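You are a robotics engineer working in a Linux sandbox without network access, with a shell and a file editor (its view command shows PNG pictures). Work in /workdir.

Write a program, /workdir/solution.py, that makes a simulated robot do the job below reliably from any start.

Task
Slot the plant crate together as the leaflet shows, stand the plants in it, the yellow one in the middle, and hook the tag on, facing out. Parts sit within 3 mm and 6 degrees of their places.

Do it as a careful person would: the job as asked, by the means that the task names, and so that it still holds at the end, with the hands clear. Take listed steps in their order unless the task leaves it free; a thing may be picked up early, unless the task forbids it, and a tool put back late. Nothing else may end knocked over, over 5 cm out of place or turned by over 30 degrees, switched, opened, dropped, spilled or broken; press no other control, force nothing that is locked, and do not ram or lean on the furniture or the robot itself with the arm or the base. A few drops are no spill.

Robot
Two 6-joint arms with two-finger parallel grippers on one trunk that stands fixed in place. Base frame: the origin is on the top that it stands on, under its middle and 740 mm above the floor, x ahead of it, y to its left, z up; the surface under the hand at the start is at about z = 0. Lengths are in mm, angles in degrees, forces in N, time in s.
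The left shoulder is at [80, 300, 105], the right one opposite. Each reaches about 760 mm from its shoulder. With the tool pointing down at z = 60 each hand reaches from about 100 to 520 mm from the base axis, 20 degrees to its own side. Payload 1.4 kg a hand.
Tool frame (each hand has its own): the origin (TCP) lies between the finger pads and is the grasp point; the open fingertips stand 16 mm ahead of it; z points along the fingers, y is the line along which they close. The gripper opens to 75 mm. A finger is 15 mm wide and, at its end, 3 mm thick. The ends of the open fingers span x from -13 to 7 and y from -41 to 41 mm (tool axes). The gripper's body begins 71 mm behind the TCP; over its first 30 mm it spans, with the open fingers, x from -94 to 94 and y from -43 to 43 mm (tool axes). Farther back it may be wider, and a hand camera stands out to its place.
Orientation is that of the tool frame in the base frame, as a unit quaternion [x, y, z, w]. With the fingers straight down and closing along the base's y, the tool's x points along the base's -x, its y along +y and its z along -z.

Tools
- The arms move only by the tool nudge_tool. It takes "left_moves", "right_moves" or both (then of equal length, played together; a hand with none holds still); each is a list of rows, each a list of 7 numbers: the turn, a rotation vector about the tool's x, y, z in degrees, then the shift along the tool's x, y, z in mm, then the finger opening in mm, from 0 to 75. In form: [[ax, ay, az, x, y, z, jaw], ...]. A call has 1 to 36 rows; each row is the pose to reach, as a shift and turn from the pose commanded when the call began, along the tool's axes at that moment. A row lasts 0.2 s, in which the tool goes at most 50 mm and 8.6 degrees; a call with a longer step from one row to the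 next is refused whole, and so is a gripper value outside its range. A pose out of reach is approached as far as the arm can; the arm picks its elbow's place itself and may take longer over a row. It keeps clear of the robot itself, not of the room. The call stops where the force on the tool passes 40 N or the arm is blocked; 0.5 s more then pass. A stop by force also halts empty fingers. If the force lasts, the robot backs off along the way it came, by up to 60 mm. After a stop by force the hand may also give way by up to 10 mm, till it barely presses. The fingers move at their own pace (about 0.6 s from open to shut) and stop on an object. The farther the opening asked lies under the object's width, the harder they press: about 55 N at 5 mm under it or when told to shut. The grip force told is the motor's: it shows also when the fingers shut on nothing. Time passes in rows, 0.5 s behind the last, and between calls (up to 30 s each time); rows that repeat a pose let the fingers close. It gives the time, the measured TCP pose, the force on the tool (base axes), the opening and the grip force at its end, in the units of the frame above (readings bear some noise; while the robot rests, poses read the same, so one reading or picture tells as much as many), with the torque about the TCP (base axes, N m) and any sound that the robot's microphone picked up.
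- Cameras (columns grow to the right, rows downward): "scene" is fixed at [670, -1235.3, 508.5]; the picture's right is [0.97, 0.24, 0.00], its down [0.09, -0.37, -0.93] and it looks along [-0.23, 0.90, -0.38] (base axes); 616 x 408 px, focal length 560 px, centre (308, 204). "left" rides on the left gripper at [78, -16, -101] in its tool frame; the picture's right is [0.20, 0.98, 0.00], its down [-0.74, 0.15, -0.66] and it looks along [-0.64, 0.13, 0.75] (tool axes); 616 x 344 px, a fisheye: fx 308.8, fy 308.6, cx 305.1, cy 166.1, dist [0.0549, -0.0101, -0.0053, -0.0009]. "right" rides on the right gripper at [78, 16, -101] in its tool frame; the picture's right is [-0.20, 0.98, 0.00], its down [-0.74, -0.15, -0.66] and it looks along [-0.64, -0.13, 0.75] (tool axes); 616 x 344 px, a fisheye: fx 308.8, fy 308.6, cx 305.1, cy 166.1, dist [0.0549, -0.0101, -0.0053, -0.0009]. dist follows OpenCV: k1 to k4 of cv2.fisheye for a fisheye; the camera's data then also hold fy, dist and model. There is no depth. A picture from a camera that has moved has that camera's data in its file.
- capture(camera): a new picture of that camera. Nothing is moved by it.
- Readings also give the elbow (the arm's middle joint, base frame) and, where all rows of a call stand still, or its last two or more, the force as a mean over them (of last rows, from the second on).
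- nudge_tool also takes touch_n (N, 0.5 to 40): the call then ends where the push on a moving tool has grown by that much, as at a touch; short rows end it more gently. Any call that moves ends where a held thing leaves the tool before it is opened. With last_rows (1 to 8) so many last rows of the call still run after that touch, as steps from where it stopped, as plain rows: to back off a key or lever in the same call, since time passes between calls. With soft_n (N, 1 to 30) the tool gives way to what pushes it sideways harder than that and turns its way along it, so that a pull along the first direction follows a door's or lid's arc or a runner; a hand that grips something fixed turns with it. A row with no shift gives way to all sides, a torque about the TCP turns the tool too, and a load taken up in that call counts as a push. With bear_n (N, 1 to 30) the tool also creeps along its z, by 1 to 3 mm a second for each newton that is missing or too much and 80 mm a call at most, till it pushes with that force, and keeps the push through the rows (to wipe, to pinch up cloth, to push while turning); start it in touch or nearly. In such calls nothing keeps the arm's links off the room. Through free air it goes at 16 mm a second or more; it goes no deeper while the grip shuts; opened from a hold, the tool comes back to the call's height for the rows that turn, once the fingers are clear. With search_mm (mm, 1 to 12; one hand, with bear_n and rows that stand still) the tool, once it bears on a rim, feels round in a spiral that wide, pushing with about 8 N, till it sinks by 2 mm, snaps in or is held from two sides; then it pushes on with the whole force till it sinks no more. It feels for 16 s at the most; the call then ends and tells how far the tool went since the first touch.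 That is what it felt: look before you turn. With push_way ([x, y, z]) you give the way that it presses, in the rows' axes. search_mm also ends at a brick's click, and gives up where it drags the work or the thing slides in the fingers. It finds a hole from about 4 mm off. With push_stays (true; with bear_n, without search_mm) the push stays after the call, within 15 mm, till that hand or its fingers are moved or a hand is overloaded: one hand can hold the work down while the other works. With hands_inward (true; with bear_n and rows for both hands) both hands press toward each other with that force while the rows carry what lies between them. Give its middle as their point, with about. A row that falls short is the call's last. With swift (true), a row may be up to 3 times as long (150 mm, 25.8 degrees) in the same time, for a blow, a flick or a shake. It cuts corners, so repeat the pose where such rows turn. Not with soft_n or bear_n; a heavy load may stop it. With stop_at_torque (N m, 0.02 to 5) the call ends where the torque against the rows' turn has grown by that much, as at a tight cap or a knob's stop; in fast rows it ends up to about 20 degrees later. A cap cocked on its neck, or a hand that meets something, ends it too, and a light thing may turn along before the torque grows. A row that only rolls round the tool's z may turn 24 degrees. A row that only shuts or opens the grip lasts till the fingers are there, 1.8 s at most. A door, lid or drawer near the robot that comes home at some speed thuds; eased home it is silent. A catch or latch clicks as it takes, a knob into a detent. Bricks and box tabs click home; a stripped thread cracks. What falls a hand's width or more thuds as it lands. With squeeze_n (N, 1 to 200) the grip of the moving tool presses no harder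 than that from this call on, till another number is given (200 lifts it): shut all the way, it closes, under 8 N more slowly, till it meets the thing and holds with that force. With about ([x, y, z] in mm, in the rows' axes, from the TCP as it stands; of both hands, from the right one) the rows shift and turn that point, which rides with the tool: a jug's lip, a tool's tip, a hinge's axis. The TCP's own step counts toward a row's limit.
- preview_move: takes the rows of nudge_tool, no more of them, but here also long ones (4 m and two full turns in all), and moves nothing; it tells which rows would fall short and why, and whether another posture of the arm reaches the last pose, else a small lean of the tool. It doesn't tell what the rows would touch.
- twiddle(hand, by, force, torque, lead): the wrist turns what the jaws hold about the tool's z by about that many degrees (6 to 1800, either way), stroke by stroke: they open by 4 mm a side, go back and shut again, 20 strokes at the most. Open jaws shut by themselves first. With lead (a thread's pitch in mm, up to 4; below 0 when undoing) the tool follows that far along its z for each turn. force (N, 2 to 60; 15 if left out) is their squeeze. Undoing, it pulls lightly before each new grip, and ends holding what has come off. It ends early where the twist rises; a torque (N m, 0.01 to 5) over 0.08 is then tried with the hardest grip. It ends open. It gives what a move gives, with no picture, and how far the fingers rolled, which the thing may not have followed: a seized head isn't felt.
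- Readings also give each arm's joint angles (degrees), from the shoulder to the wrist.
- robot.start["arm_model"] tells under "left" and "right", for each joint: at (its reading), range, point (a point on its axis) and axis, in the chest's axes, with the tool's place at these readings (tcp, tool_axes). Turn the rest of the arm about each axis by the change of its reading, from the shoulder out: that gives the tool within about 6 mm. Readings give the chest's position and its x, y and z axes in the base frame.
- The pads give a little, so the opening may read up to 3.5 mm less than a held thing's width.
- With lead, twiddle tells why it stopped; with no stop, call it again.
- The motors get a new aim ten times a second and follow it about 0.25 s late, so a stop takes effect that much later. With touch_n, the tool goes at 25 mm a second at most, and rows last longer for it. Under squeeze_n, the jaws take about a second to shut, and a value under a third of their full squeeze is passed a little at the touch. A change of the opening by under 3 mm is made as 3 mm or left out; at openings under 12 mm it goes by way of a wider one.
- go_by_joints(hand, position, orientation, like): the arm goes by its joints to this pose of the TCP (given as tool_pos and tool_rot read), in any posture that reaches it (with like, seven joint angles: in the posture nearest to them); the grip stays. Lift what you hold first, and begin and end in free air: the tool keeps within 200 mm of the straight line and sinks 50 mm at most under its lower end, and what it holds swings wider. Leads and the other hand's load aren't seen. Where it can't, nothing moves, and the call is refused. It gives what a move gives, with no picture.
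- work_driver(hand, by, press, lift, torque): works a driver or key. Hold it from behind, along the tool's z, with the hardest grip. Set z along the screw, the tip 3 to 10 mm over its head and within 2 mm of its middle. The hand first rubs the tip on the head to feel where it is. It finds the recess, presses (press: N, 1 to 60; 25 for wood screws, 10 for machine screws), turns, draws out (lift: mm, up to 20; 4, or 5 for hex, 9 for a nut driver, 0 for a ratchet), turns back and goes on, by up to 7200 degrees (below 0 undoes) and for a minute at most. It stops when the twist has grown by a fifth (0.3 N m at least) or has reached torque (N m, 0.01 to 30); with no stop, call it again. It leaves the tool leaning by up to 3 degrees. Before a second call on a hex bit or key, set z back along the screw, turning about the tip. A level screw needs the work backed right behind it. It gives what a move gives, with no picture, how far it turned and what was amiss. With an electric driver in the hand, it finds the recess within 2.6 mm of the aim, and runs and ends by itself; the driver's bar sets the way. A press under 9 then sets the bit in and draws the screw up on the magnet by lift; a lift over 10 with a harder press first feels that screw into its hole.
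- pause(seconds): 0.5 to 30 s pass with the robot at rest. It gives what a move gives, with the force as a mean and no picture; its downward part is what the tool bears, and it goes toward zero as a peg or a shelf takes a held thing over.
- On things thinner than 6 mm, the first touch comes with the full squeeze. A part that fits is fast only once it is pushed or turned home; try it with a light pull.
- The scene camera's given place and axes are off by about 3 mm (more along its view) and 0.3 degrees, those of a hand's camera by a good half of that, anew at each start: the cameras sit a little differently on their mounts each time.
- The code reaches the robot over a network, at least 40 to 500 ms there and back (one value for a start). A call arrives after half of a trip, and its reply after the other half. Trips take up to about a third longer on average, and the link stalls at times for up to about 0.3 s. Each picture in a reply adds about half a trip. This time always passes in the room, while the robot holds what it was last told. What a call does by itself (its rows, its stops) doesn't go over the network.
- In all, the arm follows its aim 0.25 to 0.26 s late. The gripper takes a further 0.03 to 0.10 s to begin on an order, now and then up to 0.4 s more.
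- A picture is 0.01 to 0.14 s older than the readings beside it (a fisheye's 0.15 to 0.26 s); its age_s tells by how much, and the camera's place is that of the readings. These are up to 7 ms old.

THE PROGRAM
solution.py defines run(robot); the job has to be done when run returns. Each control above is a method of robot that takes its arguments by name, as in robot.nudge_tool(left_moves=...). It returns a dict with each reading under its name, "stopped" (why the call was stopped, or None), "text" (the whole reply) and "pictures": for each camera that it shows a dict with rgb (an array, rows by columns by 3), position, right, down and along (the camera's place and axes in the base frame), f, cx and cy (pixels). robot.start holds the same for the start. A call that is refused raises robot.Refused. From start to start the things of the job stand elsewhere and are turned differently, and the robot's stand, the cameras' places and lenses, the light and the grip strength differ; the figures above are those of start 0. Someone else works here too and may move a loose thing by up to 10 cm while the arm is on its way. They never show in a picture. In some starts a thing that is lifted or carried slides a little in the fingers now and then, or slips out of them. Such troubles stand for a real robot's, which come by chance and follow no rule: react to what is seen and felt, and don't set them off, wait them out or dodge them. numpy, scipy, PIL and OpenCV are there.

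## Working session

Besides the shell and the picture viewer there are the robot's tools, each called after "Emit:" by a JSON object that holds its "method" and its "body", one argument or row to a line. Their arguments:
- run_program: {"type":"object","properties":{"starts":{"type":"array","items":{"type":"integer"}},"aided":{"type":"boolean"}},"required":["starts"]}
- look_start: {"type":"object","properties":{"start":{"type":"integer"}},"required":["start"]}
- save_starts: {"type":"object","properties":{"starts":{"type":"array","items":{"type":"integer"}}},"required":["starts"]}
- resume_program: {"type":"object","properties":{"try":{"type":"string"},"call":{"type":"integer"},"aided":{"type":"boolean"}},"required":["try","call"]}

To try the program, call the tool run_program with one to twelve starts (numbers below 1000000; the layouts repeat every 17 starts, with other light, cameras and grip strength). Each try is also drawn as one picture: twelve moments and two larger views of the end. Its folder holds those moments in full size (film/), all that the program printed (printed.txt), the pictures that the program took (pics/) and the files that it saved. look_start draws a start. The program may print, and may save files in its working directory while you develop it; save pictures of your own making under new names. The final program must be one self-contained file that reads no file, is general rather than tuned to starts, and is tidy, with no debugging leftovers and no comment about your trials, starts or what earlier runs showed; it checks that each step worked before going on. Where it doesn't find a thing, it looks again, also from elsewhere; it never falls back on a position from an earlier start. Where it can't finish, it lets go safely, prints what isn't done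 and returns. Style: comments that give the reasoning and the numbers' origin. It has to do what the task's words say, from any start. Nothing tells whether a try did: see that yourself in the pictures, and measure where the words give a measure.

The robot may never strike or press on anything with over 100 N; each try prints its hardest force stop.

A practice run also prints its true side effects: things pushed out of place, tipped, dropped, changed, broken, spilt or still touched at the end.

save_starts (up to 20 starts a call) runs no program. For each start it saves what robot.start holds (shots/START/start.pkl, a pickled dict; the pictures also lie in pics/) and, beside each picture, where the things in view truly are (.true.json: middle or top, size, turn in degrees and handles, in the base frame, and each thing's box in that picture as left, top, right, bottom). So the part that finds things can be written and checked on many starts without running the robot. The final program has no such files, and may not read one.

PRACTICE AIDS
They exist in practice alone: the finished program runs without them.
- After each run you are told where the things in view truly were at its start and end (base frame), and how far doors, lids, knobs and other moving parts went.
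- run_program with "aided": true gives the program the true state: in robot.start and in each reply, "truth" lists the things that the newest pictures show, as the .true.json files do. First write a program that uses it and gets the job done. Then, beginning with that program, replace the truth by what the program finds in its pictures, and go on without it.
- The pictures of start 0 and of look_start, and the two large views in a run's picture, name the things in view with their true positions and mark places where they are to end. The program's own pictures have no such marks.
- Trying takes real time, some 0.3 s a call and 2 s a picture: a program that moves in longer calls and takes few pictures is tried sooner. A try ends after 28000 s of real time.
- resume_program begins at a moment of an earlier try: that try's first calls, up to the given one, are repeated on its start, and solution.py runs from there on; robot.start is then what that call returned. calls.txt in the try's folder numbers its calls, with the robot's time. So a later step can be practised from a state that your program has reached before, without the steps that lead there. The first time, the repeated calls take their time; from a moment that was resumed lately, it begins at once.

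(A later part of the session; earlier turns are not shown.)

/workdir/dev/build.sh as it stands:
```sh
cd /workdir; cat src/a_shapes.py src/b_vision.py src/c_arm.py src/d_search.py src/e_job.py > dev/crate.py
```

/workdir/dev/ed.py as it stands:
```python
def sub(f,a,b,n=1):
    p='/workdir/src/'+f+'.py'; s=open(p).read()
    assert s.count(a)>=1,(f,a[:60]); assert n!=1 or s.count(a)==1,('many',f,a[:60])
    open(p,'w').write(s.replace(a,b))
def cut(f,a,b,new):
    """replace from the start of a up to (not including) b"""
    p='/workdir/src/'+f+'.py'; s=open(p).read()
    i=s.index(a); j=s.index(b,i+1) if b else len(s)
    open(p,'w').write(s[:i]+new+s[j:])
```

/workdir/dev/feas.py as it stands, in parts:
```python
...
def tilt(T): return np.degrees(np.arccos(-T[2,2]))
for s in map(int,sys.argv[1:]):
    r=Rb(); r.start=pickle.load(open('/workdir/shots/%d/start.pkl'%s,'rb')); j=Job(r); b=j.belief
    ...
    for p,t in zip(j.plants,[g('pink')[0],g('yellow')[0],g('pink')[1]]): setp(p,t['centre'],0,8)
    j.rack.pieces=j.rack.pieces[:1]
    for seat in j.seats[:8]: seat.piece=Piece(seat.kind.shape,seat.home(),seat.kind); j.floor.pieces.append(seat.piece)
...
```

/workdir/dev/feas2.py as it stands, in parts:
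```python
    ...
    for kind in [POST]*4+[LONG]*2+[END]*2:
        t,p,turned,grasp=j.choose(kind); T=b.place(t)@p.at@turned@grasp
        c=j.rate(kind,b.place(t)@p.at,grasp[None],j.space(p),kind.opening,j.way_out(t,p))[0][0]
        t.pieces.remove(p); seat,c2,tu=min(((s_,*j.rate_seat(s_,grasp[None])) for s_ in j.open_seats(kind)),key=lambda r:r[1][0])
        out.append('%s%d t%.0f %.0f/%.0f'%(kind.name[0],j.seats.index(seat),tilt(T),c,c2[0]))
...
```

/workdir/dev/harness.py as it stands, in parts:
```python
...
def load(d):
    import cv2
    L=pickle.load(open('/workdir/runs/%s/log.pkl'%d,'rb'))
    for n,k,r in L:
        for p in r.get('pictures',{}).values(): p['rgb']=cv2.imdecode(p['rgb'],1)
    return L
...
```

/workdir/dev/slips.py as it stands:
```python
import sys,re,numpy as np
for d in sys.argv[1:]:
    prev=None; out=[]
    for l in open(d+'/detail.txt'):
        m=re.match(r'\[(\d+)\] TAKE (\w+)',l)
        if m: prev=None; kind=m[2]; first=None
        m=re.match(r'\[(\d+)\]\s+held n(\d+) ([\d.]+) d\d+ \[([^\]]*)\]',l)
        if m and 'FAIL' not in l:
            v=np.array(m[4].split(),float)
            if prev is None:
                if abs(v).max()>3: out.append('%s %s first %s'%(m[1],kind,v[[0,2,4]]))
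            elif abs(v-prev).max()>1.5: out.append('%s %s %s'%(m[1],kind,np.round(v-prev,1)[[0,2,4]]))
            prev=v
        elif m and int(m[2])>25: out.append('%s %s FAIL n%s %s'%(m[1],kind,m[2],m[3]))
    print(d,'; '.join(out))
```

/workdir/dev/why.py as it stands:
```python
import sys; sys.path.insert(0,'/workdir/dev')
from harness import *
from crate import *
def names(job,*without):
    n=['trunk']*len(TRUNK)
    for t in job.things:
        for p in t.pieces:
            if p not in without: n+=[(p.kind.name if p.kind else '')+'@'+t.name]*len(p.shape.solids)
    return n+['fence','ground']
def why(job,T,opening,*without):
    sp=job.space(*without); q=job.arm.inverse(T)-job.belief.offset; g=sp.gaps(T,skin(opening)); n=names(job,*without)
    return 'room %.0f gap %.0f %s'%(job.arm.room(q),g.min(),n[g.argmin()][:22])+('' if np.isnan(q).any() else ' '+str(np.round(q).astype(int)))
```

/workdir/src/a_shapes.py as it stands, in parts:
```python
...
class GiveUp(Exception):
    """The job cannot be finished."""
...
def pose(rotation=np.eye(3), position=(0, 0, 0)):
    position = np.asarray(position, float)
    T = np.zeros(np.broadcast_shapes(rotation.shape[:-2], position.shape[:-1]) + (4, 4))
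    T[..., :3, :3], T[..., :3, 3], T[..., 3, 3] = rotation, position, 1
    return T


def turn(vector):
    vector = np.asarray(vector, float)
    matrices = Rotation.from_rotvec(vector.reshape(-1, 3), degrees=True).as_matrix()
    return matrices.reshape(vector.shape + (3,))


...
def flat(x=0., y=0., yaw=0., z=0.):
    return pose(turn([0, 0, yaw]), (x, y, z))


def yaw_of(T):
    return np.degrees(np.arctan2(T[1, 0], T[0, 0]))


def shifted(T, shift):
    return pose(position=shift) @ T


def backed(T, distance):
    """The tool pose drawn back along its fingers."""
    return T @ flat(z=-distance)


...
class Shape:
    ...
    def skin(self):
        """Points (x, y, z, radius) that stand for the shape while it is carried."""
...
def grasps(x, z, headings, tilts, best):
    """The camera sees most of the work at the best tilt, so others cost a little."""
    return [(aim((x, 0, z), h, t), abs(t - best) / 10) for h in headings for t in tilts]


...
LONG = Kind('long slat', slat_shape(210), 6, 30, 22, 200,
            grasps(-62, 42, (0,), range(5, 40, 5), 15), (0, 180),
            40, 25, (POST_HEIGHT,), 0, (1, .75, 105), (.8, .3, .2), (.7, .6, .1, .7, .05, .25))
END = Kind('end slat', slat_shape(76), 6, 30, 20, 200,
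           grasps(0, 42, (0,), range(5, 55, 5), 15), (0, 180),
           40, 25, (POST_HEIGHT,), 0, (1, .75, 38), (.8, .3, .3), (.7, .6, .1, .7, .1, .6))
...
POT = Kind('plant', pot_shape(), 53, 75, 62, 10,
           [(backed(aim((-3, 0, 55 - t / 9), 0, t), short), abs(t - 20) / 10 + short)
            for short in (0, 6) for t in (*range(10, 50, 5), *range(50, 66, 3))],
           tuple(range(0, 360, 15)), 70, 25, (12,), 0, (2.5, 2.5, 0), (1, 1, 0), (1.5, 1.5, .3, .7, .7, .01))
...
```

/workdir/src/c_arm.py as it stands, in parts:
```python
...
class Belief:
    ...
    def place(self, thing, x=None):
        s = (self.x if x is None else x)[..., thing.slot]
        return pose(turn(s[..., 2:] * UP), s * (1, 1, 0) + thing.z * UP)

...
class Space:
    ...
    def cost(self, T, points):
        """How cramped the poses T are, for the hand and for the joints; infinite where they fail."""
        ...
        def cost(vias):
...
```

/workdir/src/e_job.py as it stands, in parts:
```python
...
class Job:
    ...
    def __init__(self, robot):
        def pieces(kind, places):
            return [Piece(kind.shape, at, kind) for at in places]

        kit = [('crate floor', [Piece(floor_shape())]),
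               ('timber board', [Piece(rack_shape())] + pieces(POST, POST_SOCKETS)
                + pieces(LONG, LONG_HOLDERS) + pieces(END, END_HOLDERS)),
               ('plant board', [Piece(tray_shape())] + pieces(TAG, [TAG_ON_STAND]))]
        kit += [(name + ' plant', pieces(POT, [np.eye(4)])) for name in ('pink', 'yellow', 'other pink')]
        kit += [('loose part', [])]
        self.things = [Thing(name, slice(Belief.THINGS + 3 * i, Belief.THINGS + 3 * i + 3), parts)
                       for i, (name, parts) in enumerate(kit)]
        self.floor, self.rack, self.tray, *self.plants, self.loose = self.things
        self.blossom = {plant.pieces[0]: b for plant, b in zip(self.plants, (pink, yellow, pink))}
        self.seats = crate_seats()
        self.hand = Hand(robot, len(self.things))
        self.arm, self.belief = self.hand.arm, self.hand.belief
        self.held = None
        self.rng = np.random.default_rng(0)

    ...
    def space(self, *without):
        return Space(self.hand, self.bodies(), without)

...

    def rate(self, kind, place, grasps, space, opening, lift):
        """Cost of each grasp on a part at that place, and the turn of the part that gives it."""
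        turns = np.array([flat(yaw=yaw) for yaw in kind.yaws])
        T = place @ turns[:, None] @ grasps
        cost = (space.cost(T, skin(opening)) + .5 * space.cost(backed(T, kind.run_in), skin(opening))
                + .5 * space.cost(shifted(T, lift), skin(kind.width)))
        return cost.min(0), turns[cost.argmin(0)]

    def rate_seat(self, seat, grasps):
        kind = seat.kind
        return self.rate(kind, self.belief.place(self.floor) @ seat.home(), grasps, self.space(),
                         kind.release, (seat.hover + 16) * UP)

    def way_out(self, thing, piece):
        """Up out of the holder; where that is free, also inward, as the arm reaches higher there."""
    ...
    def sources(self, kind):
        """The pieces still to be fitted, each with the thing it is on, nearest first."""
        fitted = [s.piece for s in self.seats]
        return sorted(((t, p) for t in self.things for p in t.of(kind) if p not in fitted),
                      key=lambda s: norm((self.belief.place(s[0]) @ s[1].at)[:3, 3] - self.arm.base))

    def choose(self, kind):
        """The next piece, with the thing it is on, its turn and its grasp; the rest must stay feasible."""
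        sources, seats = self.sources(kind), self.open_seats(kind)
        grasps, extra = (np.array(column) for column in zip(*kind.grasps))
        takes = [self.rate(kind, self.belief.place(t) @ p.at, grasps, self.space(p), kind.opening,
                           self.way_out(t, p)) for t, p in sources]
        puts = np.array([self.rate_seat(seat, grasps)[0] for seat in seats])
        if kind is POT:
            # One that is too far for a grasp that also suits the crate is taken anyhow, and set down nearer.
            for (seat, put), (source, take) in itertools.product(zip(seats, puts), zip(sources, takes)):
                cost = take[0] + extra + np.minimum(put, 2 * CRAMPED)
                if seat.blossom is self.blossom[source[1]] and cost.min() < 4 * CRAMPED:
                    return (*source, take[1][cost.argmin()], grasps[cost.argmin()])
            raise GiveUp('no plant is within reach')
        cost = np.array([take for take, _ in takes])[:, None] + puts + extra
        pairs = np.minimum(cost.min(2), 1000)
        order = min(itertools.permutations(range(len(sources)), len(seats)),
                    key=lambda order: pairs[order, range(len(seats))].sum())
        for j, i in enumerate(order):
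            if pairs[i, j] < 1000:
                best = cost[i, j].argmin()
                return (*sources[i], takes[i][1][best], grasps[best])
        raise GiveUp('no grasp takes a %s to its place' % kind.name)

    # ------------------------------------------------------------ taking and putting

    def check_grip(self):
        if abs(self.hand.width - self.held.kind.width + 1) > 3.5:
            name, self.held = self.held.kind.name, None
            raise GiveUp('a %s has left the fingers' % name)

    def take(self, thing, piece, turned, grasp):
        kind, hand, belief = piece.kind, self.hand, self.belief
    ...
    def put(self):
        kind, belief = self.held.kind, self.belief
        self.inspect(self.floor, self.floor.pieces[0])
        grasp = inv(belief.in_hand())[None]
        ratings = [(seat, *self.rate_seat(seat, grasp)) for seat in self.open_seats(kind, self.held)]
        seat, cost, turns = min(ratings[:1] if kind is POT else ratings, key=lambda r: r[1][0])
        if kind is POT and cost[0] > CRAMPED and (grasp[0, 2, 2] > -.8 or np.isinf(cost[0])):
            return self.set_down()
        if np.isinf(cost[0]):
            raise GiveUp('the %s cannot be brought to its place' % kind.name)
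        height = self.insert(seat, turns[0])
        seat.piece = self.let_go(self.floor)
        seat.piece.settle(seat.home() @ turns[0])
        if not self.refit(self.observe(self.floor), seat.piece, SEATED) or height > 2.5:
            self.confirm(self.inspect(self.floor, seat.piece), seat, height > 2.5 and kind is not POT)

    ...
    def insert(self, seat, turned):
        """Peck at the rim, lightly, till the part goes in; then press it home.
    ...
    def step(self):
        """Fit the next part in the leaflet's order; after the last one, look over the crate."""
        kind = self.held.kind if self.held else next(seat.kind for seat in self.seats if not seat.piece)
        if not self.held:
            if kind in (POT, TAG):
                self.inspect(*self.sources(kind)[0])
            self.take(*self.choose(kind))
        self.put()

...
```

```bash
cd /workdir && sed -i 's/^        t,p,turned,grasp=j.choose(kind); /        try: t,p,turned,grasp=j.choose(kind)\n        except GiveUp as e:\n            print(s,out,e); G=np.array([g for g,_ in kind.grasps])\n            for t,p in j.sources(kind): print("take",p.at[:2,3],np.round(j.rate(kind,b.place(t)@p.at,G,j.space(p),kind.opening,j.way_out(t,p))[0]).reshape(-1,9))\n            for s_ in j.open_seats(kind): print("seat",s_.at[:2,3],np.round(j.rate_seat(s_,G)[0]).reshape(-1,9))\n            break\n        /' dev/feas2.py; python3 dev/feas2.py $(seq 0 16) 2>&1 | cut -c1-150
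```

```text
0 ['p2 t25 0/0', 'p3 t25 1/0', 'p1 t15 1/1'] no grasp takes a post to its place
take [ -26. -110.] [[ 0.  0.  0.  0.  1.  2.  3.  3.  4.]
 [ 0.  0.  0.  0.  0.  1.  1.  3. inf]
 [inf inf inf inf inf inf inf inf inf]
 [ 1.  2. 10. inf inf inf inf inf inf]]
seat [112.  45.] [[inf inf inf inf inf inf inf inf inf]
 [inf inf inf inf inf inf inf inf inf]
 [inf inf inf inf  0.  0.  0.  0.  0.]
 [inf inf inf inf inf  1.  0.  0.  0.]]
0 p2 t25 0/0 | p3 t25 1/0 | p1 t15 1/1
1 p0 t25 0/0 | p1 t15 0/0 | p3 t15 0/0 | p2 t15 0/0 | l5 t25 1/0 | l4 t15 12/7 | e6 t25 0/0 | e7 t15 0/0
2 p0 t15 0/0 | p3 t15 1/0 | p1 t10 2/0 | p2 t15 0/0 | l4 t15 0/0 | l5 t15 0/0 | e7 t35 0/0 | e6 t25 0/6
3 p0 t25 0/0 | p1 t15 3/0 | p2 t15 0/0 | p3 t15 1/0 | l5 t15 0/0 | l4 t15 1/0 | e7 t35 0/0 | e6 t35 4/5
4 p0 t30 0/0 | p1 t15 1/0 | p2 t15 0/0 | p3 t15 0/0 | l5 t25 1/0 | l4 t20 11/7 | e6 t30 0/0 | e7 t15 0/0
5 p0 t20 0/0 | p1 t15 1/0 | p3 t15 0/0 | p2 t15 0/0 | l5 t25 0/0 | l4 t15 1/3 | e6 t20 0/0 | e7 t15 0/0
6 p0 t20 0/0 | p1 t15 2/0 | p2 t15 0/0 | p3 t15 0/0 | l4 t15 0/0 | l5 t15 1/0 | e7 t40 9/1 | e6 t40 11/7
7 p0 t30 0/0 | p1 t15 1/0 | p3 t15 0/0 | p2 t10 2/0 | l5 t25 1/0 | l4 t20 4/5 | e6 t30 0/0 | e7 t15 0/0
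8 p2 t15 0/0 | p1 t15 1/0 | p0 t15 3/1 | p3 t15 0/0 | l5 t15 0/0 | l4 t10 2/1 | e7 t25 0/0 | e6 t25 0/0
9 p2 t15 0/0 | p0 t15 2/0 | p1 t10 4/0 | p3 t15 0/0 | l4 t15 0/0 | l5 t15 0/0 | e7 t30 0/0 | e6 t25 0/1
10 p0 t20 0/0 | p3 t15 2/0 | p1 t10 3/0 | p2 t15 0/0 | l5 t15 0/0 | l4 t15 0/0 | e6 t30 0/0 | e7 t15 0/0
11 p0 t15 0/0 | p1 t15 1/0 | p2 t15 1/0 | p3 t15 0/0 | l5 t15 0/0 | l4 t15 1/0 | e7 t20 0/0 | e6 t20 0/0
12 p0 t15 0/0 | p1 t10 2/0 | p2 t15 0/0 | p3 t15 0/0 | l5 t20 0/0 | l4 t15 0/1 | e6 t20 0/0 | e7 t15 0/0
13 ['p0 t20 0/0', 'p1 t15 0/0', 'p2 t15 0/0', 'p3 t15 0/0', 'l5 t15 0/0'] no grasp takes a long slat to its place
Traceback (most recent call last):
  File "/workdir/dev/feas2.py", line 18, in <module>
    try: t,p,turned,grasp=j.choose(kind)
                          ~~~~~~~~^^^^^^
  File "/workdir/dev/crate.py", line 1403, in choose
    raise GiveUp('no grasp takes a %s to its place' % kind.name)
crate.GiveUp: no grasp takes a long slat to its place

During handling of the above exception, another exception occurred:

Traceback (most recent call last):
  File "/workdir/dev/feas2.py", line 21, in <module>
    for t,p in j.sources(kind): print("take",p.at[:2,3],np.round(j.rate(kind,b.place(t)@p.at,G,j.space(p),kind.opening,j.way_out(t,p))[0]).reshape(-1,
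                                                        ~~~~~~~~~~~~~~~~~~~~~~~~~~~~~~~~~~~~~~~~~~~~~~~~~~~~~~~~~~~~~~~~~~~~~~~~~~~~~~~~~~~~~~~~~~^^^^
ValueError: cannot reshape array of size 7 into shape (9)
```

```bash
cd /workdir && cat > /tmp/e5.py <<'E'
import sys; sys.path.insert(0,'/workdir/dev')
from ed import *
cut('e_job','        cost = np.array([take for take, _ in takes])','    # ------------------------------------------------------------ taking','''        # Each of the others must keep a seat that it can be taken to once its neighbours are gone.
        cleared = self.space(*(p for _, p in sources))
        later = np.array([take_cost(t, p, cleared)[0] for t, p in sources])[:, None] + puts + extra
        now = np.array([take for take, _ in takes])[:, None] + puts + extra
        later = np.minimum(later.min(2), 1000)
        total, i, j = min((now[i, j].min() + later[order, range(len(seats))].sum() - later[i, j], i, j)
                          for order in itertools.permutations(range(len(sources))) for j, i in enumerate(order))
        if np.isinf(total):
            raise GiveUp('no grasp takes a %s to its place' % kind.name)
        best = now[i, j].argmin()
        return (*sources[i], takes[i][1][best], grasps[best], seats[j])

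''')
sub('e_job','''        takes = [self.rate(kind, self.belief.place(t) @ p.at, grasps, self.space(p), kind.opening,
                           self.way_out(t, p)) for t, p in sources]
''','''
        def take_cost(t, p, space):
            return self.rate(kind, self.belief.place(t) @ p.at, grasps, space, kind.opening, self.way_out(t, p))

        takes = [take_cost(t, p, self.space(p)) for t, p in sources]
''')
sub('e_job','return (*source, take[1][cost.argmin()], grasps[cost.argmin()])','return (*source, take[1][cost.argmin()], grasps[cost.argmin()], seat)')
sub('e_job','"""The next piece, with the thing it is on, its turn and its grasp; the rest must stay feasible."""','"""The next piece, with the thing it is on, its turn, its grasp and its seat."""')
sub('e_job','''            self.take(*self.choose(kind))
''','''            *pick, self.goal = self.choose(kind)
            self.take(*pick)
''')
sub('e_job','''        seat, cost, turns = min(ratings[:1] if kind is POT else ratings, key=lambda r: r[1][0])''',
'''        seat, cost, turns = min(ratings, key=lambda r: r[1][0] - 20 * (r[0] is self.goal))''')
sub('e_job','''        self.held = None
        self.rng''','''        self.held = self.goal = None  # the piece in the fingers, and the seat meant for it
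        self.rng''')
E
python3 /tmp/e5.py; sh dev/build.sh; sed -i 's/t,p,turned,grasp=j.choose/t,p,turned,grasp,goal=j.choose/; s/key=lambda r:r\[1\]\[0\])/key=lambda r:r[1][0]-20*(r[0] is goal))/; s/.reshape(-1,9)//g' dev/feas.py dev/feas2.py;  python3 dev/feas2.py 0 13 14 15 16 2>&1 | cut -c1-190
```

```text
0 p0 t25 0/0 | p1 t15 1/1 | p3 t15 0/0 | p2 t15 0/0 | l4 t20 0/0 | l5 t10 1/0 | e7 t15 0/0 | e6 t40 0/1
13 ['p2 t15 0/0', 'p3 t15 0/0', 'p0 t20 0/0', 'p1 t15 0/0', 'l5 t15 0/0'] no grasp takes a long slat to its place
take [  0. 120.] [inf inf inf inf inf inf inf]
seat [ 0.  47.5] [5. 3. 2. 1. 0. 0. 0.]
13 p2 t15 0/0 | p3 t15 0/0 | p0 t20 0/0 | p1 t15 0/0 | l5 t15 0/0
14 p1 t15 0/0 | p2 t15 0/0 | p3 t10 1/0 | p0 t25 0/0 | l5 t15 1/0 | l4 t25 0/3 | e6 t20 0/0 | e7 t15 0/0
15 p0 t20 0/0 | p2 t15 1/0 | p3 t15 0/0 | p1 t15 0/0 | l5 t15 0/0 | l4 t15 0/0 | e7 t15 0/0 | e6 t30 0/0
16 p1 t15 1/0 | p2 t15 0/0 | p3 t15 0/0 | p0 t15 0/0 | l4 t15 0/0 | l5 t10 1/0 | e7 t15 0/0 | e6 t25 0/0
```

```bash
cd /workdir && cat > /tmp/w13.py <<'E'
exec(open('/workdir/dev/feas.py').read().split("    j.rack.pieces=j.rack")[0].replace('map(int,sys.argv[1:])','[13]'))
print(b.place(j.rack)[:2,3],yaw_of(b.place(j.rack)))
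j.rack.pieces=[p for p in j.rack.pieces if p.kind is not POST]
for p in j.rack.of(LONG):
  for x in (-62,-85):
    for t in range(5,45,5):
        T=b.place(j.rack)@p.at@aim((x,0,42),0,t)
        print(p.at[1,3],x,t,why(j,T,30,p),'|',why(j,backed(T,40),30,p).split(' [')[0],'|',why(j,shifted(T,25*UP),6,p).split(' [')[0])
E
python3 /tmp/w13.py
```

```text
[252. -14.] -45.00000000000001
60.0 -62 5 room 14 gap 15 @timber board [ 59  32  79  70  95 104] | room 9 gap 43 long slat@timber board | room 13 gap 39 @timber board
60.0 -62 10 room 12 gap 14 @timber board [ 61  34  77  72 100 106] | room 6 gap 34 fence | room 10 gap 36 fence
60.0 -62 15 room 9 gap 14 @timber board [ 63  36  74  75 104 109] | room 3 gap 21 fence | room 7 gap 27 fence
60.0 -62 20 room 7 gap 12 fence [ 65  38  71  79 109 111] | room -1 gap 9 fence | room 4 gap 18 fence
60.0 -62 25 room 4 gap 4 fence [ 67  40  67  83 113 114] | room -5 gap -2 fence | room -0 gap 10 fence
60.0 -62 30 room 1 gap -4 fence [ 69  43  64  87 117 117] | room -10 gap -12 fence | room -4 gap 3 fence
60.0 -62 35 room -3 gap -10 fence [ 70  46  60  91 121 120] | room -16 gap -22 fence | room -9 gap -4 fence
60.0 -62 40 room -8 gap -16 fence [ 72  49  55  96 125 123] | room -23 gap -31 fence | room -14 gap -10 fence
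60.0 -85 5 room 11 gap 17 @timber board [ 62  34  77  71  95 107] | room 8 gap 27 fence | room 11 gap 26 fence
60.0 -85 10 room 9 gap 10 fence [ 64  36  74  74  99 109] | room 5 gap 14 fence | room 8 gap 16 fence
60.0 -85 15 room 6 gap 1 fence [ 66  38  70  78 104 112] | room 1 gap 1 fence | room 5 gap 7 fence
60.0 -85 20 room 4 gap -8 fence [ 68  40  67  81 108 114] | room -4 gap -11 fence | room 1 gap -2 fence
60.0 -85 25 room 1 gap -16 fence [ 70  43  62  86 113 117] | room -9 gap -22 fence | room -3 gap -10 fence
60.0 -85 30 room -2 gap -24 fence [ 71  46  58  90 117 120] | room -15 gap -33 fence | room -8 gap -17 fence
60.0 -85 35 room -8 gap -30 fence [ 73  50  53  96 120 123] | room -23 gap -42 fence | room -14 gap -24 fence
60.0 -85 40 room -14 gap -36 fence [ 74  54  47 102 124 126] | room -90 gap -51 fence | room -20 gap -30 fence
120.0 -62 5 room 8 gap 11 fence [ 57  49  52  80  95 102] | room -4 gap 18 fence | room 1 gap 17 fence
120.0 -62 10 room 4 gap 1 fence [ 59  51  48  84 100 104] | room -9 gap 5 fence | room -3 gap 7 fence
120.0 -62 15 room 0 gap -8 fence [ 61  53  43  88 104 106] | room -90 gap -8 fence | room -8 gap -2 fence
120.0 -62 20 room -4 gap -17 fence [ 62  56  38  92 109 108] | room -90 gap -20 fence | room -15 gap -11 fence
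120.0 -62 25 room -10 gap -25 fence [ 64  61  29  98 114 111] | room -90 gap -31 fence | room -90 gap -19 fence
120.0 -62 30 room -90 gap -33 fence | room -90 gap -41 fence | room -90 gap -26 fence
120.0 -62 35 room -90 gap -39 fence | room -90 gap -51 fence | room -90 gap -33 fence
120.0 -62 40 room -90 gap -45 fence | room -90 gap -60 fence | room -90 gap -39 fence
120.0 -85 5 room 6 gap -9 fence [ 60  51  48  82  95 105] | room -7 gap -2 fence | room -1 gap -3 fence
120.0 -85 10 room 2 gap -19 fence [ 62  53  43  86 100 107] | room -90 gap -15 fence | room -7 gap -13 fence
120.0 -85 15 room -4 gap -28 fence [ 63  57  37  92 104 109] | room -90 gap -28 fence | room -16 gap -22 fence
120.0 -85 20 room -10 gap -37 fence [ 65  62  27  98 109 111] | room -90 gap -40 fence | room -90 gap -31 fence
120.0 -85 25 room -90 gap -45 fence | room -90 gap -51 fence | room -90 gap -39 fence
120.0 -85 30 room -90 gap -53 fence | room -90 gap -62 fence | room -90 gap -47 fence
120.0 -85 35 room -90 gap -59 fence | room -90 gap -71 fence | room -90 gap -53 fence
120.0 -85 40 room -90 gap -65 fence | room -90 gap -80 fence | room -90 gap -59 fence
```

```bash
cd /workdir && cat > /tmp/w13.py <<'E'
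exec(open('/workdir/dev/feas.py').read().split("    j.rack.pieces=j.rack")[0].replace('map(int,sys.argv[1:])','[13]'))
j.rack.pieces=[p for p in j.rack.pieces if p.kind is not POST]
p=j.rack.of(LONG)[1]
for lean in 0,-4:
  for x in (-62,-45):
    for t in range(-5,15,5):
        T=b.place(j.rack)@p.at@pose(turn([lean,0,0]))@aim((x,0,42),0,t)
        print(lean,x,t,why(j,T,30,p),'|',why(j,backed(T,32),30,p).split(' [')[0],'|',why(j,shifted(T,20*UP),6,p).split(' [')[0])
E
python3 /tmp/w13.py; python3 - <<'E'
import json,numpy as np
for s in range(17):
    d=json.load(open('/workdir/shots/%d/pics/000_scene.true.json'%s)); d=d if isinstance(d,list) else d['things']
    print(s,max(int(np.hypot(*(np.array(t['centre'][:2])-(60,-300)))) for t in d if t['name']=='long slat'),end='; ')
E
```

```text
0 -62 -5 room 13 gap 15 @timber board [54 46 58 75 85 99] | room 5 gap 41 long slat@timber board | room 8 gap 34 @timber board
0 -62 0 room 10 gap 15 @timber board [ 55  47  55  78  90 100] | room 2 gap 29 fence | room 6 gap 26 fence
0 -62 5 room 8 gap 11 fence [ 57  49  52  80  95 102] | room -1 gap 16 fence | room 2 gap 16 fence
0 -62 10 room 4 gap 1 fence [ 59  51  48  84 100 104] | room -6 gap 4 fence | room -1 gap 6 fence
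0 -45 -5 room 13 gap 15 @timber board [52 45 59 75 85 97] | room 6 gap 41 long slat@timber board | room 9 gap 34 @timber board
0 -45 0 room 11 gap 15 @timber board [53 46 57 77 90 98] | room 3 gap 41 long slat@timber board | room 6 gap 34 @timber board
0 -45 5 room 9 gap 15 @timber board [ 55  47  54  79  95 100] | room 0 gap 31 fence | room 4 gap 31 fence
0 -45 10 room 6 gap 14 @timber board [ 57  49  51  82 100 102] | room -4 gap 19 fence | room 1 gap 21 fence
-4 -62 -5 room 4 gap 14 @timber board [53 53 46 84 84 98] | room -7 gap 35 fence | room -2 gap 31 fence
-4 -62 0 room 1 gap 15 @timber board [ 55  54  42  87  89 100] | room -13 gap 23 fence | room -5 gap 21 fence
-4 -62 5 room -3 gap 6 fence [ 57  57  37  91  94 102] | room -90 gap 10 fence | room -11 gap 11 fence
-4 -62 10 room -8 gap -4 fence [ 59  60  30  96  99 104] | room -90 gap -2 fence | room -90 gap 1 fence
-4 -45 -5 room 4 gap 14 @timber board [51 52 48 84 85 96] | room -6 gap 38 fence | room -1 gap 34 @timber board
-4 -45 0 room 2 gap 15 @timber board [53 53 44 86 89 98] | room -10 gap 37 fence | room -4 gap 34 @timber board
-4 -45 5 room -1 gap 14 @timber board [ 55  55  40  89  94 100] | room -90 gap 25 fence | room -8 gap 25 fence
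-4 -45 10 room -5 gap 11 fence [ 57  57  35  93  99 102] | room -90 gap 13 fence | room -14 gap 16 fence
0 405; 1 455; 2 412; 3 403; 4 451; 5 417; 6 409; 7 404; 8 407; 9 396; 10 396; 11 403; 12 395; 13 461; 14 393; 15 410; 16 403; 
```

```bash
cd /workdir && cat > /tmp/e6.py <<'E'
import sys; sys.path.insert(0,'/workdir/dev')
from ed import *
cut('e_job','    def rate(self','    def rate_seat','''    def rate(self, kind, place, grasps, space, opening, lift, lean=0.):
        """Cost of each grasp on a part at that place, and the turn of the part that gives it."""
        ways = np.array(list(itertools.product(kind.yaws, np.unique([-lean, 0, lean]))))
        turns = np.array([flat(yaw=yaw) @ pose(turn([roll, 0, 0])) for yaw, roll in ways])
        T = place @ turns[:, None] @ grasps
        cost = (space.cost(T, skin(opening)) + .5 * space.cost(backed(T, kind.run_in), skin(opening))
                + .5 * space.cost(shifted(T, lift), skin(kind.width)) + np.abs(ways[:, 1:]))
        return cost.min(0), turns[cost.argmin(0)]

''')
sub('e_job','''            return self.rate(kind, self.belief.place(t) @ p.at, grasps, space, kind.opening, self.way_out(t, p))
''','''            lean = 3.5 * (kind in (LONG, END) and t is self.rack)  # a holder lets a slat lean by 5 degrees
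            return self.rate(kind, self.belief.place(t) @ p.at, grasps, space, kind.opening, self.way_out(t, p), lean)
''')
sub('a_shapes','''            grasps(-62, 42, (0,), range(5, 40, 5), 15), (0, 180),
            40, 25,''','''            grasps(-62, 42, (0,), range(0, 40, 5), 15), (0, 180),
            35, 22,''')
E
python3 /tmp/e6.py; sh dev/build.sh; python3 dev/feas2.py 13 1 4 6 7 3 2>&1 | cut -c1-190
```

```text
13 p2 t15 0/0 | p3 t15 0/0 | p0 t20 0/0 | p1 t15 0/0 | l4 t20 0/1 | l5 t15 14/0 | e6 t20 0/0 | e7 t15 0/0
1 p2 t15 0/0 | p3 t15 0/0 | p0 t25 0/0 | p1 t15 0/0 | l4 t25 1/2 | l5 t15 10/0 | e6 t25 0/0 | e7 t15 0/0
4 p2 t15 0/0 | p3 t15 0/0 | p0 t30 0/0 | p1 t20 0/0 | l4 t30 2/2 | l5 t15 7/0 | e7 t15 0/0 | e6 t30 0/0
6 p1 t15 2/0 | p0 t20 0/0 | p3 t15 0/0 | p2 t15 0/0 | l4 t15 0/0 | l5 t15 1/0 | e7 t15 0/0 | e6 t45 0/6
7 p2 t15 0/1 | p1 t15 1/0 | p3 t15 0/0 | p0 t30 0/0 | l4 t25 1/3 | l5 t15 1/0 | e6 t30 0/0 | e7 t15 0/0
3 p3 t15 1/0 | p2 t15 0/0 | p0 t25 0/0 | p1 t30 0/0 | l4 t15 0/0 | l5 t15 0/0 | e7 t15 0/0 | e6 t40 0/1
```

Emit:
{"method": "run_program", "body": {
  "starts": [3,15,13,5]
}}

```text
start 3: the program ran to its end; ended at 811 s after 428 calls; force stops 0; side effects: none; picture: runs/014_start3/film.png
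truly, at the start (base frame, mm): crate floor middle [451.0, -292.0, 10.0], turned -34.0 degrees; grooved corner post middle [96.0, -86.0, 44.0], turned -48.0 degrees; grooved corner post middle [130.0, -125.0, 44.0], turned 42.0 degrees; grooved corner post middle [165.0, -164.0, 44.0], turned 42.0 degrees; grooved corner post middle [200.0, -203.0, 44.0], turned -48.0 degrees; long slat middle [320.0, 8.0, 33.0], turned -48.0 degrees; long slat middle [275.0, -32.0, 33.0], turned -48.0 degrees; end slat middle [176.0, -41.0, 33.0], turned -48.0 degrees; end slat middle [253.0, -128.0, 33.0], turned -48.0 degrees; pink dwarf dianthus middle [596.0, -471.0, 54.0], turned 49.0 degrees; yellow dwarf dianthus middle [700.0, -534.0, 54.0], turned 119.0 degrees; pink dwarf dianthus middle [699.0, -428.0, 54.0], turned -171.0 degrees; chalk tag middle [583.0, -579.0, 34.0], turned -41.0 degrees; crate timber board middle [230.0, -71.0, 10.0], turned -48.0 degrees; plant crate leaflet middle [677.0, -95.0, 133.0], turned -40.0 degrees; crate plant board middle [648.0, -503.0, 24.0], turned -41.0 degrees
truly, at the end (base frame, mm): crate floor middle [451.0, -292.0, 10.0], turned -34.0 degrees; grooved corner post middle [568.0, -317.0, 44.0], turned 145.0 degrees; grooved corner post middle [518.0, -392.0, 44.0], turned 56.0 degrees; grooved corner post middle [383.0, -192.0, 44.0], turned -124.0 degrees; grooved corner post middle [332.0, -266.0, 44.0], turned -34.0 degrees; long slat middle [424.0, -330.0, 45.0], turned 146.0 degrees; long slat middle [477.0, -253.0, 45.0], turned 146.0 degrees; end slat middle [544.0, -356.0, 45.0], turned -124.0 degrees; end slat middle [355.0, -228.0, 45.0], turned 56.0 degrees; pink dwarf dianthus middle [394.0, -256.0, 54.0],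 turned 106.0 degrees; yellow dwarf dianthus middle [449.0, -292.0, 54.0], turned -170.0 degrees; pink dwarf dianthus middle [504.0, -330.0, 54.0], turned -176.0 degrees; chalk tag middle [424.0, -330.0, 56.0], turned -34.0 degrees; crate timber board middle [229.0, -72.0, 10.0], turned -48.0 degrees; crate plant board middle [648.0, -503.0, 24.0], turned -41.0 degrees
The crate is built, planted and tagged.

start 15: the program ran to its end; ended at 749 s after 416 calls; force stops 0; side effects: none; picture: runs/014_start15/film.png
truly, at the start (base frame, mm): crate floor middle [418.0, -333.0, 10.0], turned -47.0 degrees; grooved corner post middle [98.0, -63.0, 44.0], turned -54.0 degrees; grooved corner post middle [128.0, -105.0, 44.0], turned 36.0 degrees; grooved corner post middle [159.0, -147.0, 44.0], turned 36.0 degrees; grooved corner post middle [189.0, -189.0, 44.0], turned -54.0 degrees; long slat middle [330.0, 9.0, 33.0], turned -54.0 degrees; long slat middle [281.0, -26.0, 33.0], turned -54.0 degrees; end slat middle [182.0, -26.0, 33.0], turned -54.0 degrees; end slat middle [250.0, -120.0, 33.0], turned -54.0 degrees; pink dwarf dianthus middle [635.0, -435.0, 54.0], turned 37.0 degrees; yellow dwarf dianthus middle [723.0, -519.0, 54.0], turned 107.0 degrees; pink dwarf dianthus middle [745.0, -415.0, 54.0], turned 177.0 degrees; chalk tag middle [599.0, -537.0, 34.0], turned -53.0 degrees; crate timber board middle [233.0, -61.0, 10.0], turned -54.0 degrees; plant crate leaflet middle [663.0, -58.0, 133.0], turned -43.0 degrees
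truly, at the end (base frame, mm): crate floor middle [418.0, -333.0, 10.0], turned -47.0 degrees; grooved corner post middle [309.0, -282.0, 44.0], turned -47.0 degrees; grooved corner post middle [463.0, -445.0, 44.0], turned 43.0 degrees; grooved corner post middle [375.0, -221.0, 44.0], turned -136.0 degrees; grooved corner post middle [528.0, -383.0, 44.0], turned 133.0 degrees; long slat middle [385.0, -365.0, 45.0], turned 133.0 degrees; long slat middle [453.0, -300.0, 45.0], turned 133.0 degrees; end slat middle [497.0, -415.0, 45.0], turned -136.0 degrees; end slat middle [340.0, -250.0, 45.0], turned 43.0 degrees; pink dwarf dianthus middle [374.0, -286.0, 54.0], turned 155.0 degrees; yellow dwarf dianthus middle [419.0, -333.0, 54.0], turned 165.0 degrees; pink dwarf dianthus middle [464.0, -380.0, 54.0], turned -140.0 degrees; chalk tag middle [384.0, -363.0, 56.0], turned -47.0 degrees; crate timber board middle [233.0, -61.0, 10.0], turned -54.0 degrees; crate plant board middle [678.0, -478.0, 24.0], turned -53.0 degrees; plant crate leaflet middle [663.0, -58.0, 133.0], turned -43.0 degrees
The crate is built, planted and tagged.

start 13: the program ran to its end; ended at 729 s after 414 calls; force stops 0; side effects: none; picture: runs/014_start13/film.png
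truly, at the start (base frame, mm): crate floor middle [407.0, -230.0, 10.0], turned -45.0 degrees; grooved corner post middle [119.0, -37.0, 44.0], turned -45.0 degrees; grooved corner post middle [155.0, -74.0, 44.0], turned 45.0 degrees; grooved corner post middle [192.0, -111.0, 44.0], turned 45.0 degrees; grooved corner post middle [229.0, -147.0, 44.0], turned -45.0 degrees; long slat middle [336.0, 70.0, 33.0], turned -45.0 degrees; long slat middle [294.0, 28.0, 33.0], turned -45.0 degrees; end slat middle [196.0, 12.0, 33.0], turned -45.0 degrees; end slat middle [278.0, -70.0, 33.0], turned -45.0 degrees; pink dwarf dianthus middle [600.0, -382.0, 54.0], turned 30.0 degrees; yellow dwarf dianthus middle [677.0, -476.0, 54.0], turned 100.0 degrees; pink dwarf dianthus middle [711.0, -375.0, 54.0], turned 170.0 degrees; chalk tag middle [552.0, -479.0, 34.0], turned -60.0 degrees; plant crate leaflet middle [558.0, 86.0, 133.0], turned -38.0 degrees; crate plant board middle [638.0, -429.0, 24.0], turned -60.0 degrees; crate timber board middle [252.0, -14.0, 10.0], turned -45.0 degrees
truly, at the end (base frame, mm): crate floor middle [407.0, -230.0, 10.0], turned -45.0 degrees; grooved corner post middle [518.0, -277.0, 44.0], turned 134.0 degrees; grooved corner post middle [296.0, -183.0, 44.0], turned -45.0 degrees; grooved corner post middle [359.0, -119.0, 44.0], turned -134.0 degrees; grooved corner post middle [454.0, -341.0, 44.0], turned 45.0 degrees; long slat middle [374.0, -263.0, 45.0], turned 135.0 degrees; long slat middle [440.0, -195.0, 45.0], turned 135.0 degrees; end slat middle [326.0, -149.0, 45.0], turned -134.0 degrees; end slat middle [487.0, -311.0, 45.0], turned 45.0 degrees; pink dwarf dianthus middle [359.0, -184.0, 54.0], turned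 105.0 degrees; yellow dwarf dianthus middle [407.0, -231.0, 54.0], turned -170.0 degrees; pink dwarf dianthus middle [454.0, -276.0, 54.0], turned -130.0 degrees; chalk tag middle [373.0, -262.0, 56.0], turned -45.0 degrees; plant crate leaflet middle [558.0, 86.0, 133.0], turned -38.0 degrees; crate timber board middle [252.0, -14.0, 10.0], turned -45.0 degrees; crate plant board middle [637.0, -430.0, 24.0], turned -60.0 degrees
The crate is built, planted and tagged.

start 5: the program ran to its end; ended at 740 s after 431 calls; force stops 0; side effects: none; picture: runs/014_start5/film.png
truly, at the start (base frame, mm): crate floor middle [409.0, -272.0, 10.0], turned -59.0 degrees; grooved corner post middle [85.0, -69.0, 44.0], turned -45.0 degrees; grooved corner post middle [122.0, -105.0, 44.0], turned 45.0 degrees; grooved corner post middle [159.0, -142.0, 44.0], turned 45.0 degrees; grooved corner post middle [195.0, -179.0, 44.0], turned -45.0 degrees; long slat middle [303.0, 39.0, 33.0], turned -45.0 degrees; long slat middle [260.0, -4.0, 33.0], turned -45.0 degrees; end slat middle [163.0, -19.0, 33.0], turned -45.0 degrees; end slat middle [245.0, -101.0, 33.0], turned -45.0 degrees; pink dwarf dianthus middle [613.0, -445.0, 54.0], turned 32.0 degrees; yellow dwarf dianthus middle [693.0, -537.0, 54.0], turned 102.0 degrees; pink dwarf dianthus middle [725.0, -435.0, 54.0], turned 172.0 degrees; chalk tag middle [568.0, -544.0, 34.0], turned -58.0 degrees; crate timber board middle [218.0, -46.0, 10.0], turned -45.0 degrees; crate plant board middle [653.0, -491.0, 24.0], turned -58.0 degrees; plant crate leaflet middle [655.0, -54.0, 133.0], turned -43.0 degrees
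truly, at the end (base frame, mm): crate floor middle [409.0, -272.0, 10.0], turned -59.0 degrees; grooved corner post middle [313.0, -199.0, 44.0], turned -58.0 degrees; grooved corner post middle [429.0, -390.0, 44.0], turned 31.0 degrees; grooved corner post middle [390.0, -152.0, 44.0], turned -150.0 degrees; grooved corner post middle [507.0, -344.0, 44.0], turned 121.0 degrees; long slat middle [370.0, -296.0, 45.0], turned 121.0 degrees; long slat middle [450.0, -247.0, 45.0], turned 122.0 degrees; end slat middle [351.0, -173.0, 45.0], turned -148.0 degrees; end slat middle [470.0, -370.0, 45.0], turned 31.0 degrees; pink dwarf dianthus middle [375.0, -217.0, 54.0], turned 80.0 degrees; yellow dwarf dianthus middle [693.0, -537.0, 54.0], turned 102.0 degrees; pink dwarf dianthus middle [320.0, -449.0, 46.0], turned 179.0 degrees; chalk tag middle [568.0, -544.0, 34.0], turned -58.0 degrees; crate plant board middle [653.0, -491.0, 24.0], turned -58.0 degrees; crate timber board middle [218.0, -46.0, 10.0], turned -45.0 degrees; plant crate leaflet middle [655.0, -54.0, 133.0], turned -43.0 degrees
Trying again: the pink plant is not where it was
Trying again: the pink plant is not where it was
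Trying again: the pink plant is not where it was
Trying again: the pink plant is not where it was
Trying again: the pink plant is not where it was
Trying again: the pink plant is not where it was
Trying again: the pink plant is not where it was
Trying again: the pink plant is not where it was
Stopped: the pink plant is not where it was.  Not done: plant, plant, tag.
```

View /workdir/runs/014_start13/film.png

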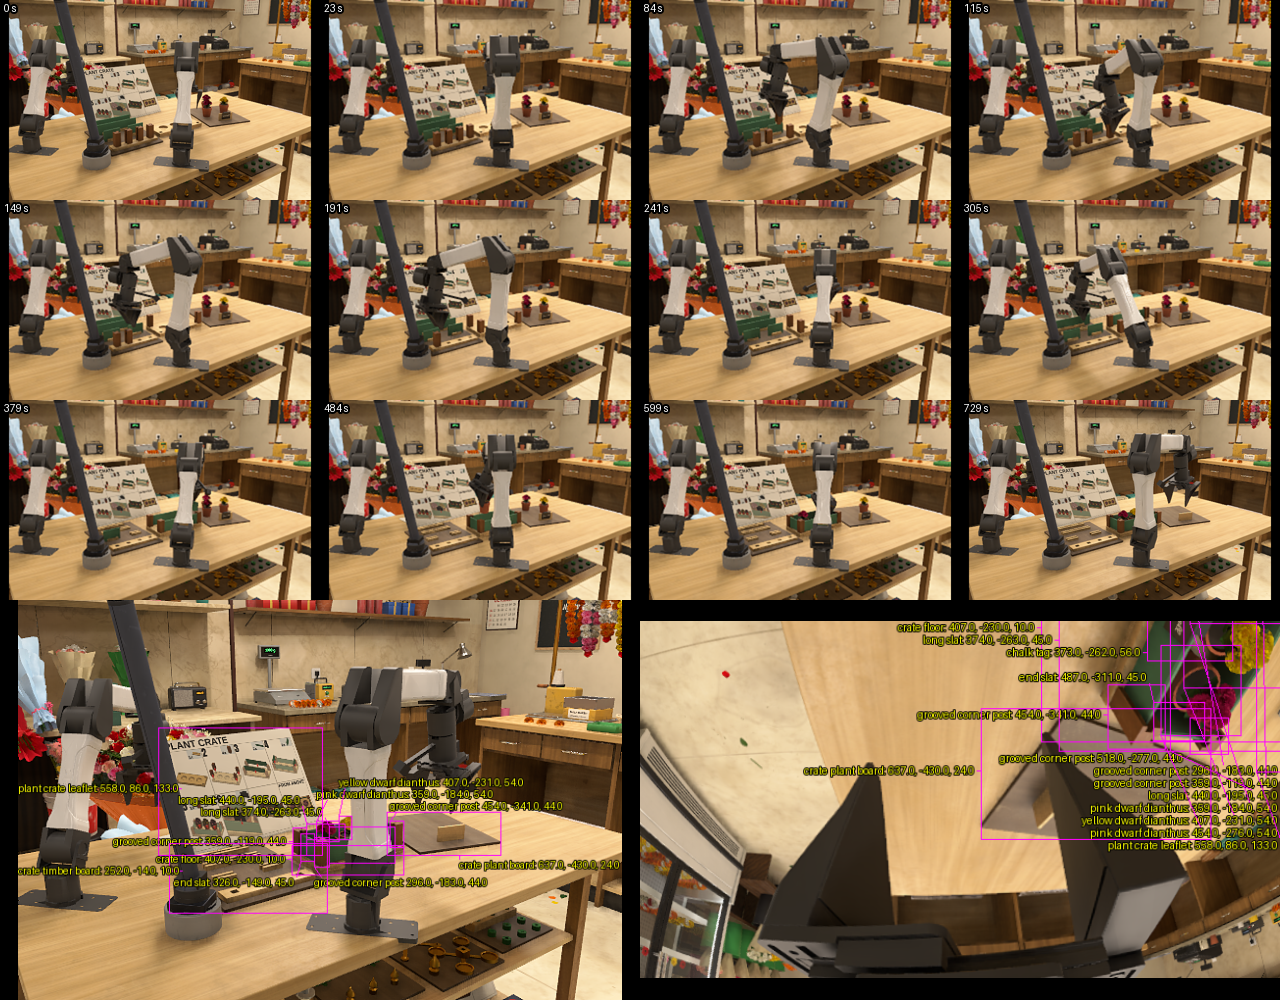

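```bash
cd /workdir; cp dev/crate.py dev/crate_014.py; awk '/TAKE plant/{c++} c>=2' runs/014_start5/detail.txt | grep -v "lag " | cut -c1-150 | head -70; python3 dev/slips.py runs/014_*
```

```text
[308] TAKE plant other pink plant [0. 0.] heading -15 tilt 50 t 527.7 cpu 115
[311]     blooms pink 0.91 True
[311]   see other pink plant n80 0.79 d1 [ 713.4 -431.5    0. ] off [ 0.4 -0.2  0.8  2.9 -0.4 -1. ] 
[313]     blooms pink 0.81 True
[313]   see other pink plant n114 0.92 d2 [ 714.  -431.7    0. ] off [ 0.4  0.1  1.   3.2 -0.4 -0.8] 
[315]     blooms pink 0.84 True
[315]   see other pink plant n114 0.94 d1 [ 714.6 -431.7    0. ] off [ 0.4  0.1  1.   3.2 -0.4 -0.8] 
[319]   held n91 0.82 d0 [-4.2  0.   0.4 -0.  -0.8  0. ] mount [-1.   0.1  0.4] w 51.0 
[319]  miss [ 4.3  0.2  0.2  0.3  0.7 -0. ] w 51.0
[322]   held n79 0.71 d1 [-4.7 -0.1  0.5  0.  -0.6 -0. ] mount [-1.   0.1  0.3] w 51.0 
[322]   see crate floor n551 0.81 d1 [ 394.8 -271.7  -58.1] off [ 0.4 -0.2  0.9  2.9  0.1 -0.9] 
[322] STAGE
[324]   held n92 0.89 d2 [-3.5 -0.2  6.9 -0.1  0.3  0.2] mount [-1.   0.1  0.4] w 50.7 
[324]   see plant board n96 0.73 d1 [ 642.6 -489.1  -57.6] off [ 0.4 -0.2  0.9  2.9  0.1 -0.9] FAIL None
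[331]   see pink plant n49 0.81 d0 [ 362.7 -441.6  -25. ] off [ 0.4 -0.2  0.9  2.9  0.1 -0.9] FAIL None
[331] SAY Trying again: the pink plant is not where it was
[331] FIND pink plant
[333]     blooms pink 0.88 True
[333]   see pink plant n50 0.82 d0 [ 361.8 -440.6  -25. ] off [ 0.4 -0.3  0.7  2.9 -0.3 -0.9] 
[335]     blooms pink 0.88 True
[335]   see pink plant n54 0.80 d0 [ 362.3 -440.1  -25. ] off [ 0.4 -0.3  0.7  3.  -0.5 -1. ] 
[335]   see plant board n144 0.89 d1 [ 642.6 -489.2  -57.7] off [ 0.4 -0.   0.6  2.8 -0.6 -1. ] 
[335]   see yellow plant n0 0.00 d0 [ 683.8 -535.    -0. ] off [ 0.4 -0.   0.6  2.8 -0.6 -1. ] FAIL None
[335] TAKE plant pink plant [0. 0.] heading 0 tilt 10 t 584.5 cpu 129
[338]     blooms pink 0.88 True
[338]   see pink plant n62 0.73 d0 [ 362.9 -439.8  -25.1] off [ 0.4 -0.   0.7  2.9 -0.5 -1. ] 
[340]   see pink plant n98 0.52 d0 [ 362.9 -439.8  -25.1] off [ 0.4 -0.   0.7  2.9 -0.5 -1. ] FAIL False
[340] SAY Trying again: the pink plant is not where it was
[342] FIND pink plant
[345]     blooms pink 0.89 True
[345]   see pink plant n50 0.76 d0 [ 362.7 -440.1  -25.7] off [ 0.4 -0.2  0.5  2.9 -0.6 -1.1] 
[347]   see pink plant n48 0.75 d0 [ 362.7 -440.1  -25.7] off [ 0.4 -0.2  0.5  2.9 -0.6 -1.1] FAIL None
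[347] SAY Trying again: the pink plant is not where it was
[347] FIND pink plant
[349]   see pink plant n48 0.77 d0 [ 362.7 -440.1  -25.7] off [ 0.4 -0.2  0.5  2.9 -0.6 -1.1] FAIL None
[349] locate pink plant False [ 362.7 -440.1  -25.7] 0.0 off [ 0.4 -0.2  0.5  2.9 -0.6 -1.1]
[356] locate pink plant True [ 365.3 -438.5    0. ] 0.0 off [ 0.4 -0.2  0.5  2.9 -0.6 -1.1]
[358]   see pink plant n50 0.47 d25 [ 365.3 -438.5    0. ] off [ 0.4 -0.2  0.5  2.9 -0.6 -1.1] FAIL False
[358] SAY Trying again: the pink plant is not where it was
[358] FIND pink plant
[360]   see pink plant n48 0.62 d21 [ 365.3 -438.5    0. ] off [ 0.4 -0.2  0.5  2.9 -0.6 -1.1] FAIL None
[360] locate pink plant False [ 365.3 -438.5    0. ] 0.0 off [ 0.4 -0.2  0.5  2.9 -0.6 -1.1]
[367] locate pink plant True [ 309.8 -447.    -0.1] 0.0 off [ 0.4 -0.2  0.5  2.9 -0.6 -1.1]
[369]     blooms pink 0.82 True
[369]   see pink plant n58 0.73 d0 [ 308.  -447.8    0. ] off [ 0.4 -0.   0.6  2.9 -0.9 -1. ] 
[369]   see plant board n114 0.91 d0 [ 642.8 -488.5  -57.7] off [ 0.4  0.1  0.7  2.8 -0.7 -0.9] 
[369]   see yellow plant n0 0.00 d0 [ 684.  -534.3   -0. ] off [ 0.4  0.1  0.7  2.8 -0.7 -0.9] FAIL None
[369] TAKE plant pink plant [0. 0.] heading 0 tilt 10 t 634.2 cpu 149
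[372]     blooms pink 0.84 True
[372]   see pink plant n62 0.58 d0 [ 307.8 -448.3   -0. ] off [ 0.4 -0.   0.9  2.7 -0.7 -0.9] 
[374]   see pink plant n98 0.49 d0 [ 307.8 -448.3   -0. ] off [ 0.4 -0.   0.9  2.7 -0.7 -0.9] FAIL False
[374] SAY Trying again: the pink plant is not where it was
[376] FIND pink plant
[379]     blooms pink 0.81 True
[379]   see pink plant n54 0.71 d0 [ 307.6 -448.6    0.3] off [ 0.4 -0.1  0.8  2.7 -0.8 -0.9] 
[381]     blooms pink 0.81 True
[381]   see pink plant n50 0.75 d0 [ 307.9 -448.5    0.5] off [ 0.4 -0.1  0.8  2.8 -0.8 -0.9] 
[381]   see plant board n114 0.92 d0 [ 642.8 -488.5  -57.7] off [ 0.4 -0.1  0.8  2.7 -0.8 -1. ] 
[381]   see yellow plant n0 0.00 d0 [ 684.  -534.4   -0. ] off [ 0.4 -0.1  0.8  2.7 -0.8 -1. ] FAIL None
[381] TAKE plant pink plant [0. 0.] heading 0 tilt 10 t 655.2 cpu 155
[384]     blooms pink 0.83 True
[384]   see pink plant n60 0.60 d0 [ 307.8 -448.2    0.5] off [ 0.4 -0.1  1.   2.6 -0.6 -1. ] 
[386]   see pink plant n98 0.48 d0 [ 307.8 -448.2    0.5] off [ 0.4 -0.1  1.   2.6 -0.6 -1. ] FAIL False
[386] SAY Trying again: the pink plant is not where it was
[388] FIND pink plant
[391]     blooms pink 0.82 True
[391]   see pink plant n54 0.78 d0 [ 307.5 -448.3    0.3] off [ 0.4 -0.2  0.9  2.7 -0.8 -1. ] 
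[393]     blooms pink 0.81 True
[393]   see pink plant n54 0.76 d0 [ 307.5 -448.3    0.2] off [ 0.4 -0.2  0.9  2.7 -0.8 -1. ] 
[393]   see plant board n115 0.90 d0 [ 642.7 -488.5  -57.7] off [ 0.4 -0.1  0.9  2.7 -0.8 -1. ] 
runs/014_start13 216 end first [-0.1  3.6 -0.3]; 277 plant first [-4.2 -2.2 -0.4]; 307 plant first [-4.9 -2.5 -0.4]; 358 plant first [-3.2 -0.5 -0.5]; 391 tag first [ 0.3 -4.3  0. ]
runs/014_start15 276 plant first [-3.3 -1.8 -0.1]; 306 plant first [-5.5 -2.  -0.4]
runs/014_start3 321 plant first [-4.5 -0.6 -1.6]; 403 tag first [ 1.5 -4.6 -0.2]
runs/014_start5 319 plant first [-4.2  0.4 -0.8]; 324 plant [1.2 6.4 0.9]
```

```bash
cd /workdir && python3 dev/ov.py 014_start5 a.png 2.2 3 crop=200,0,440,260 gain=1.3 324 331 338 340 358 374
```

```text
(no output)
```

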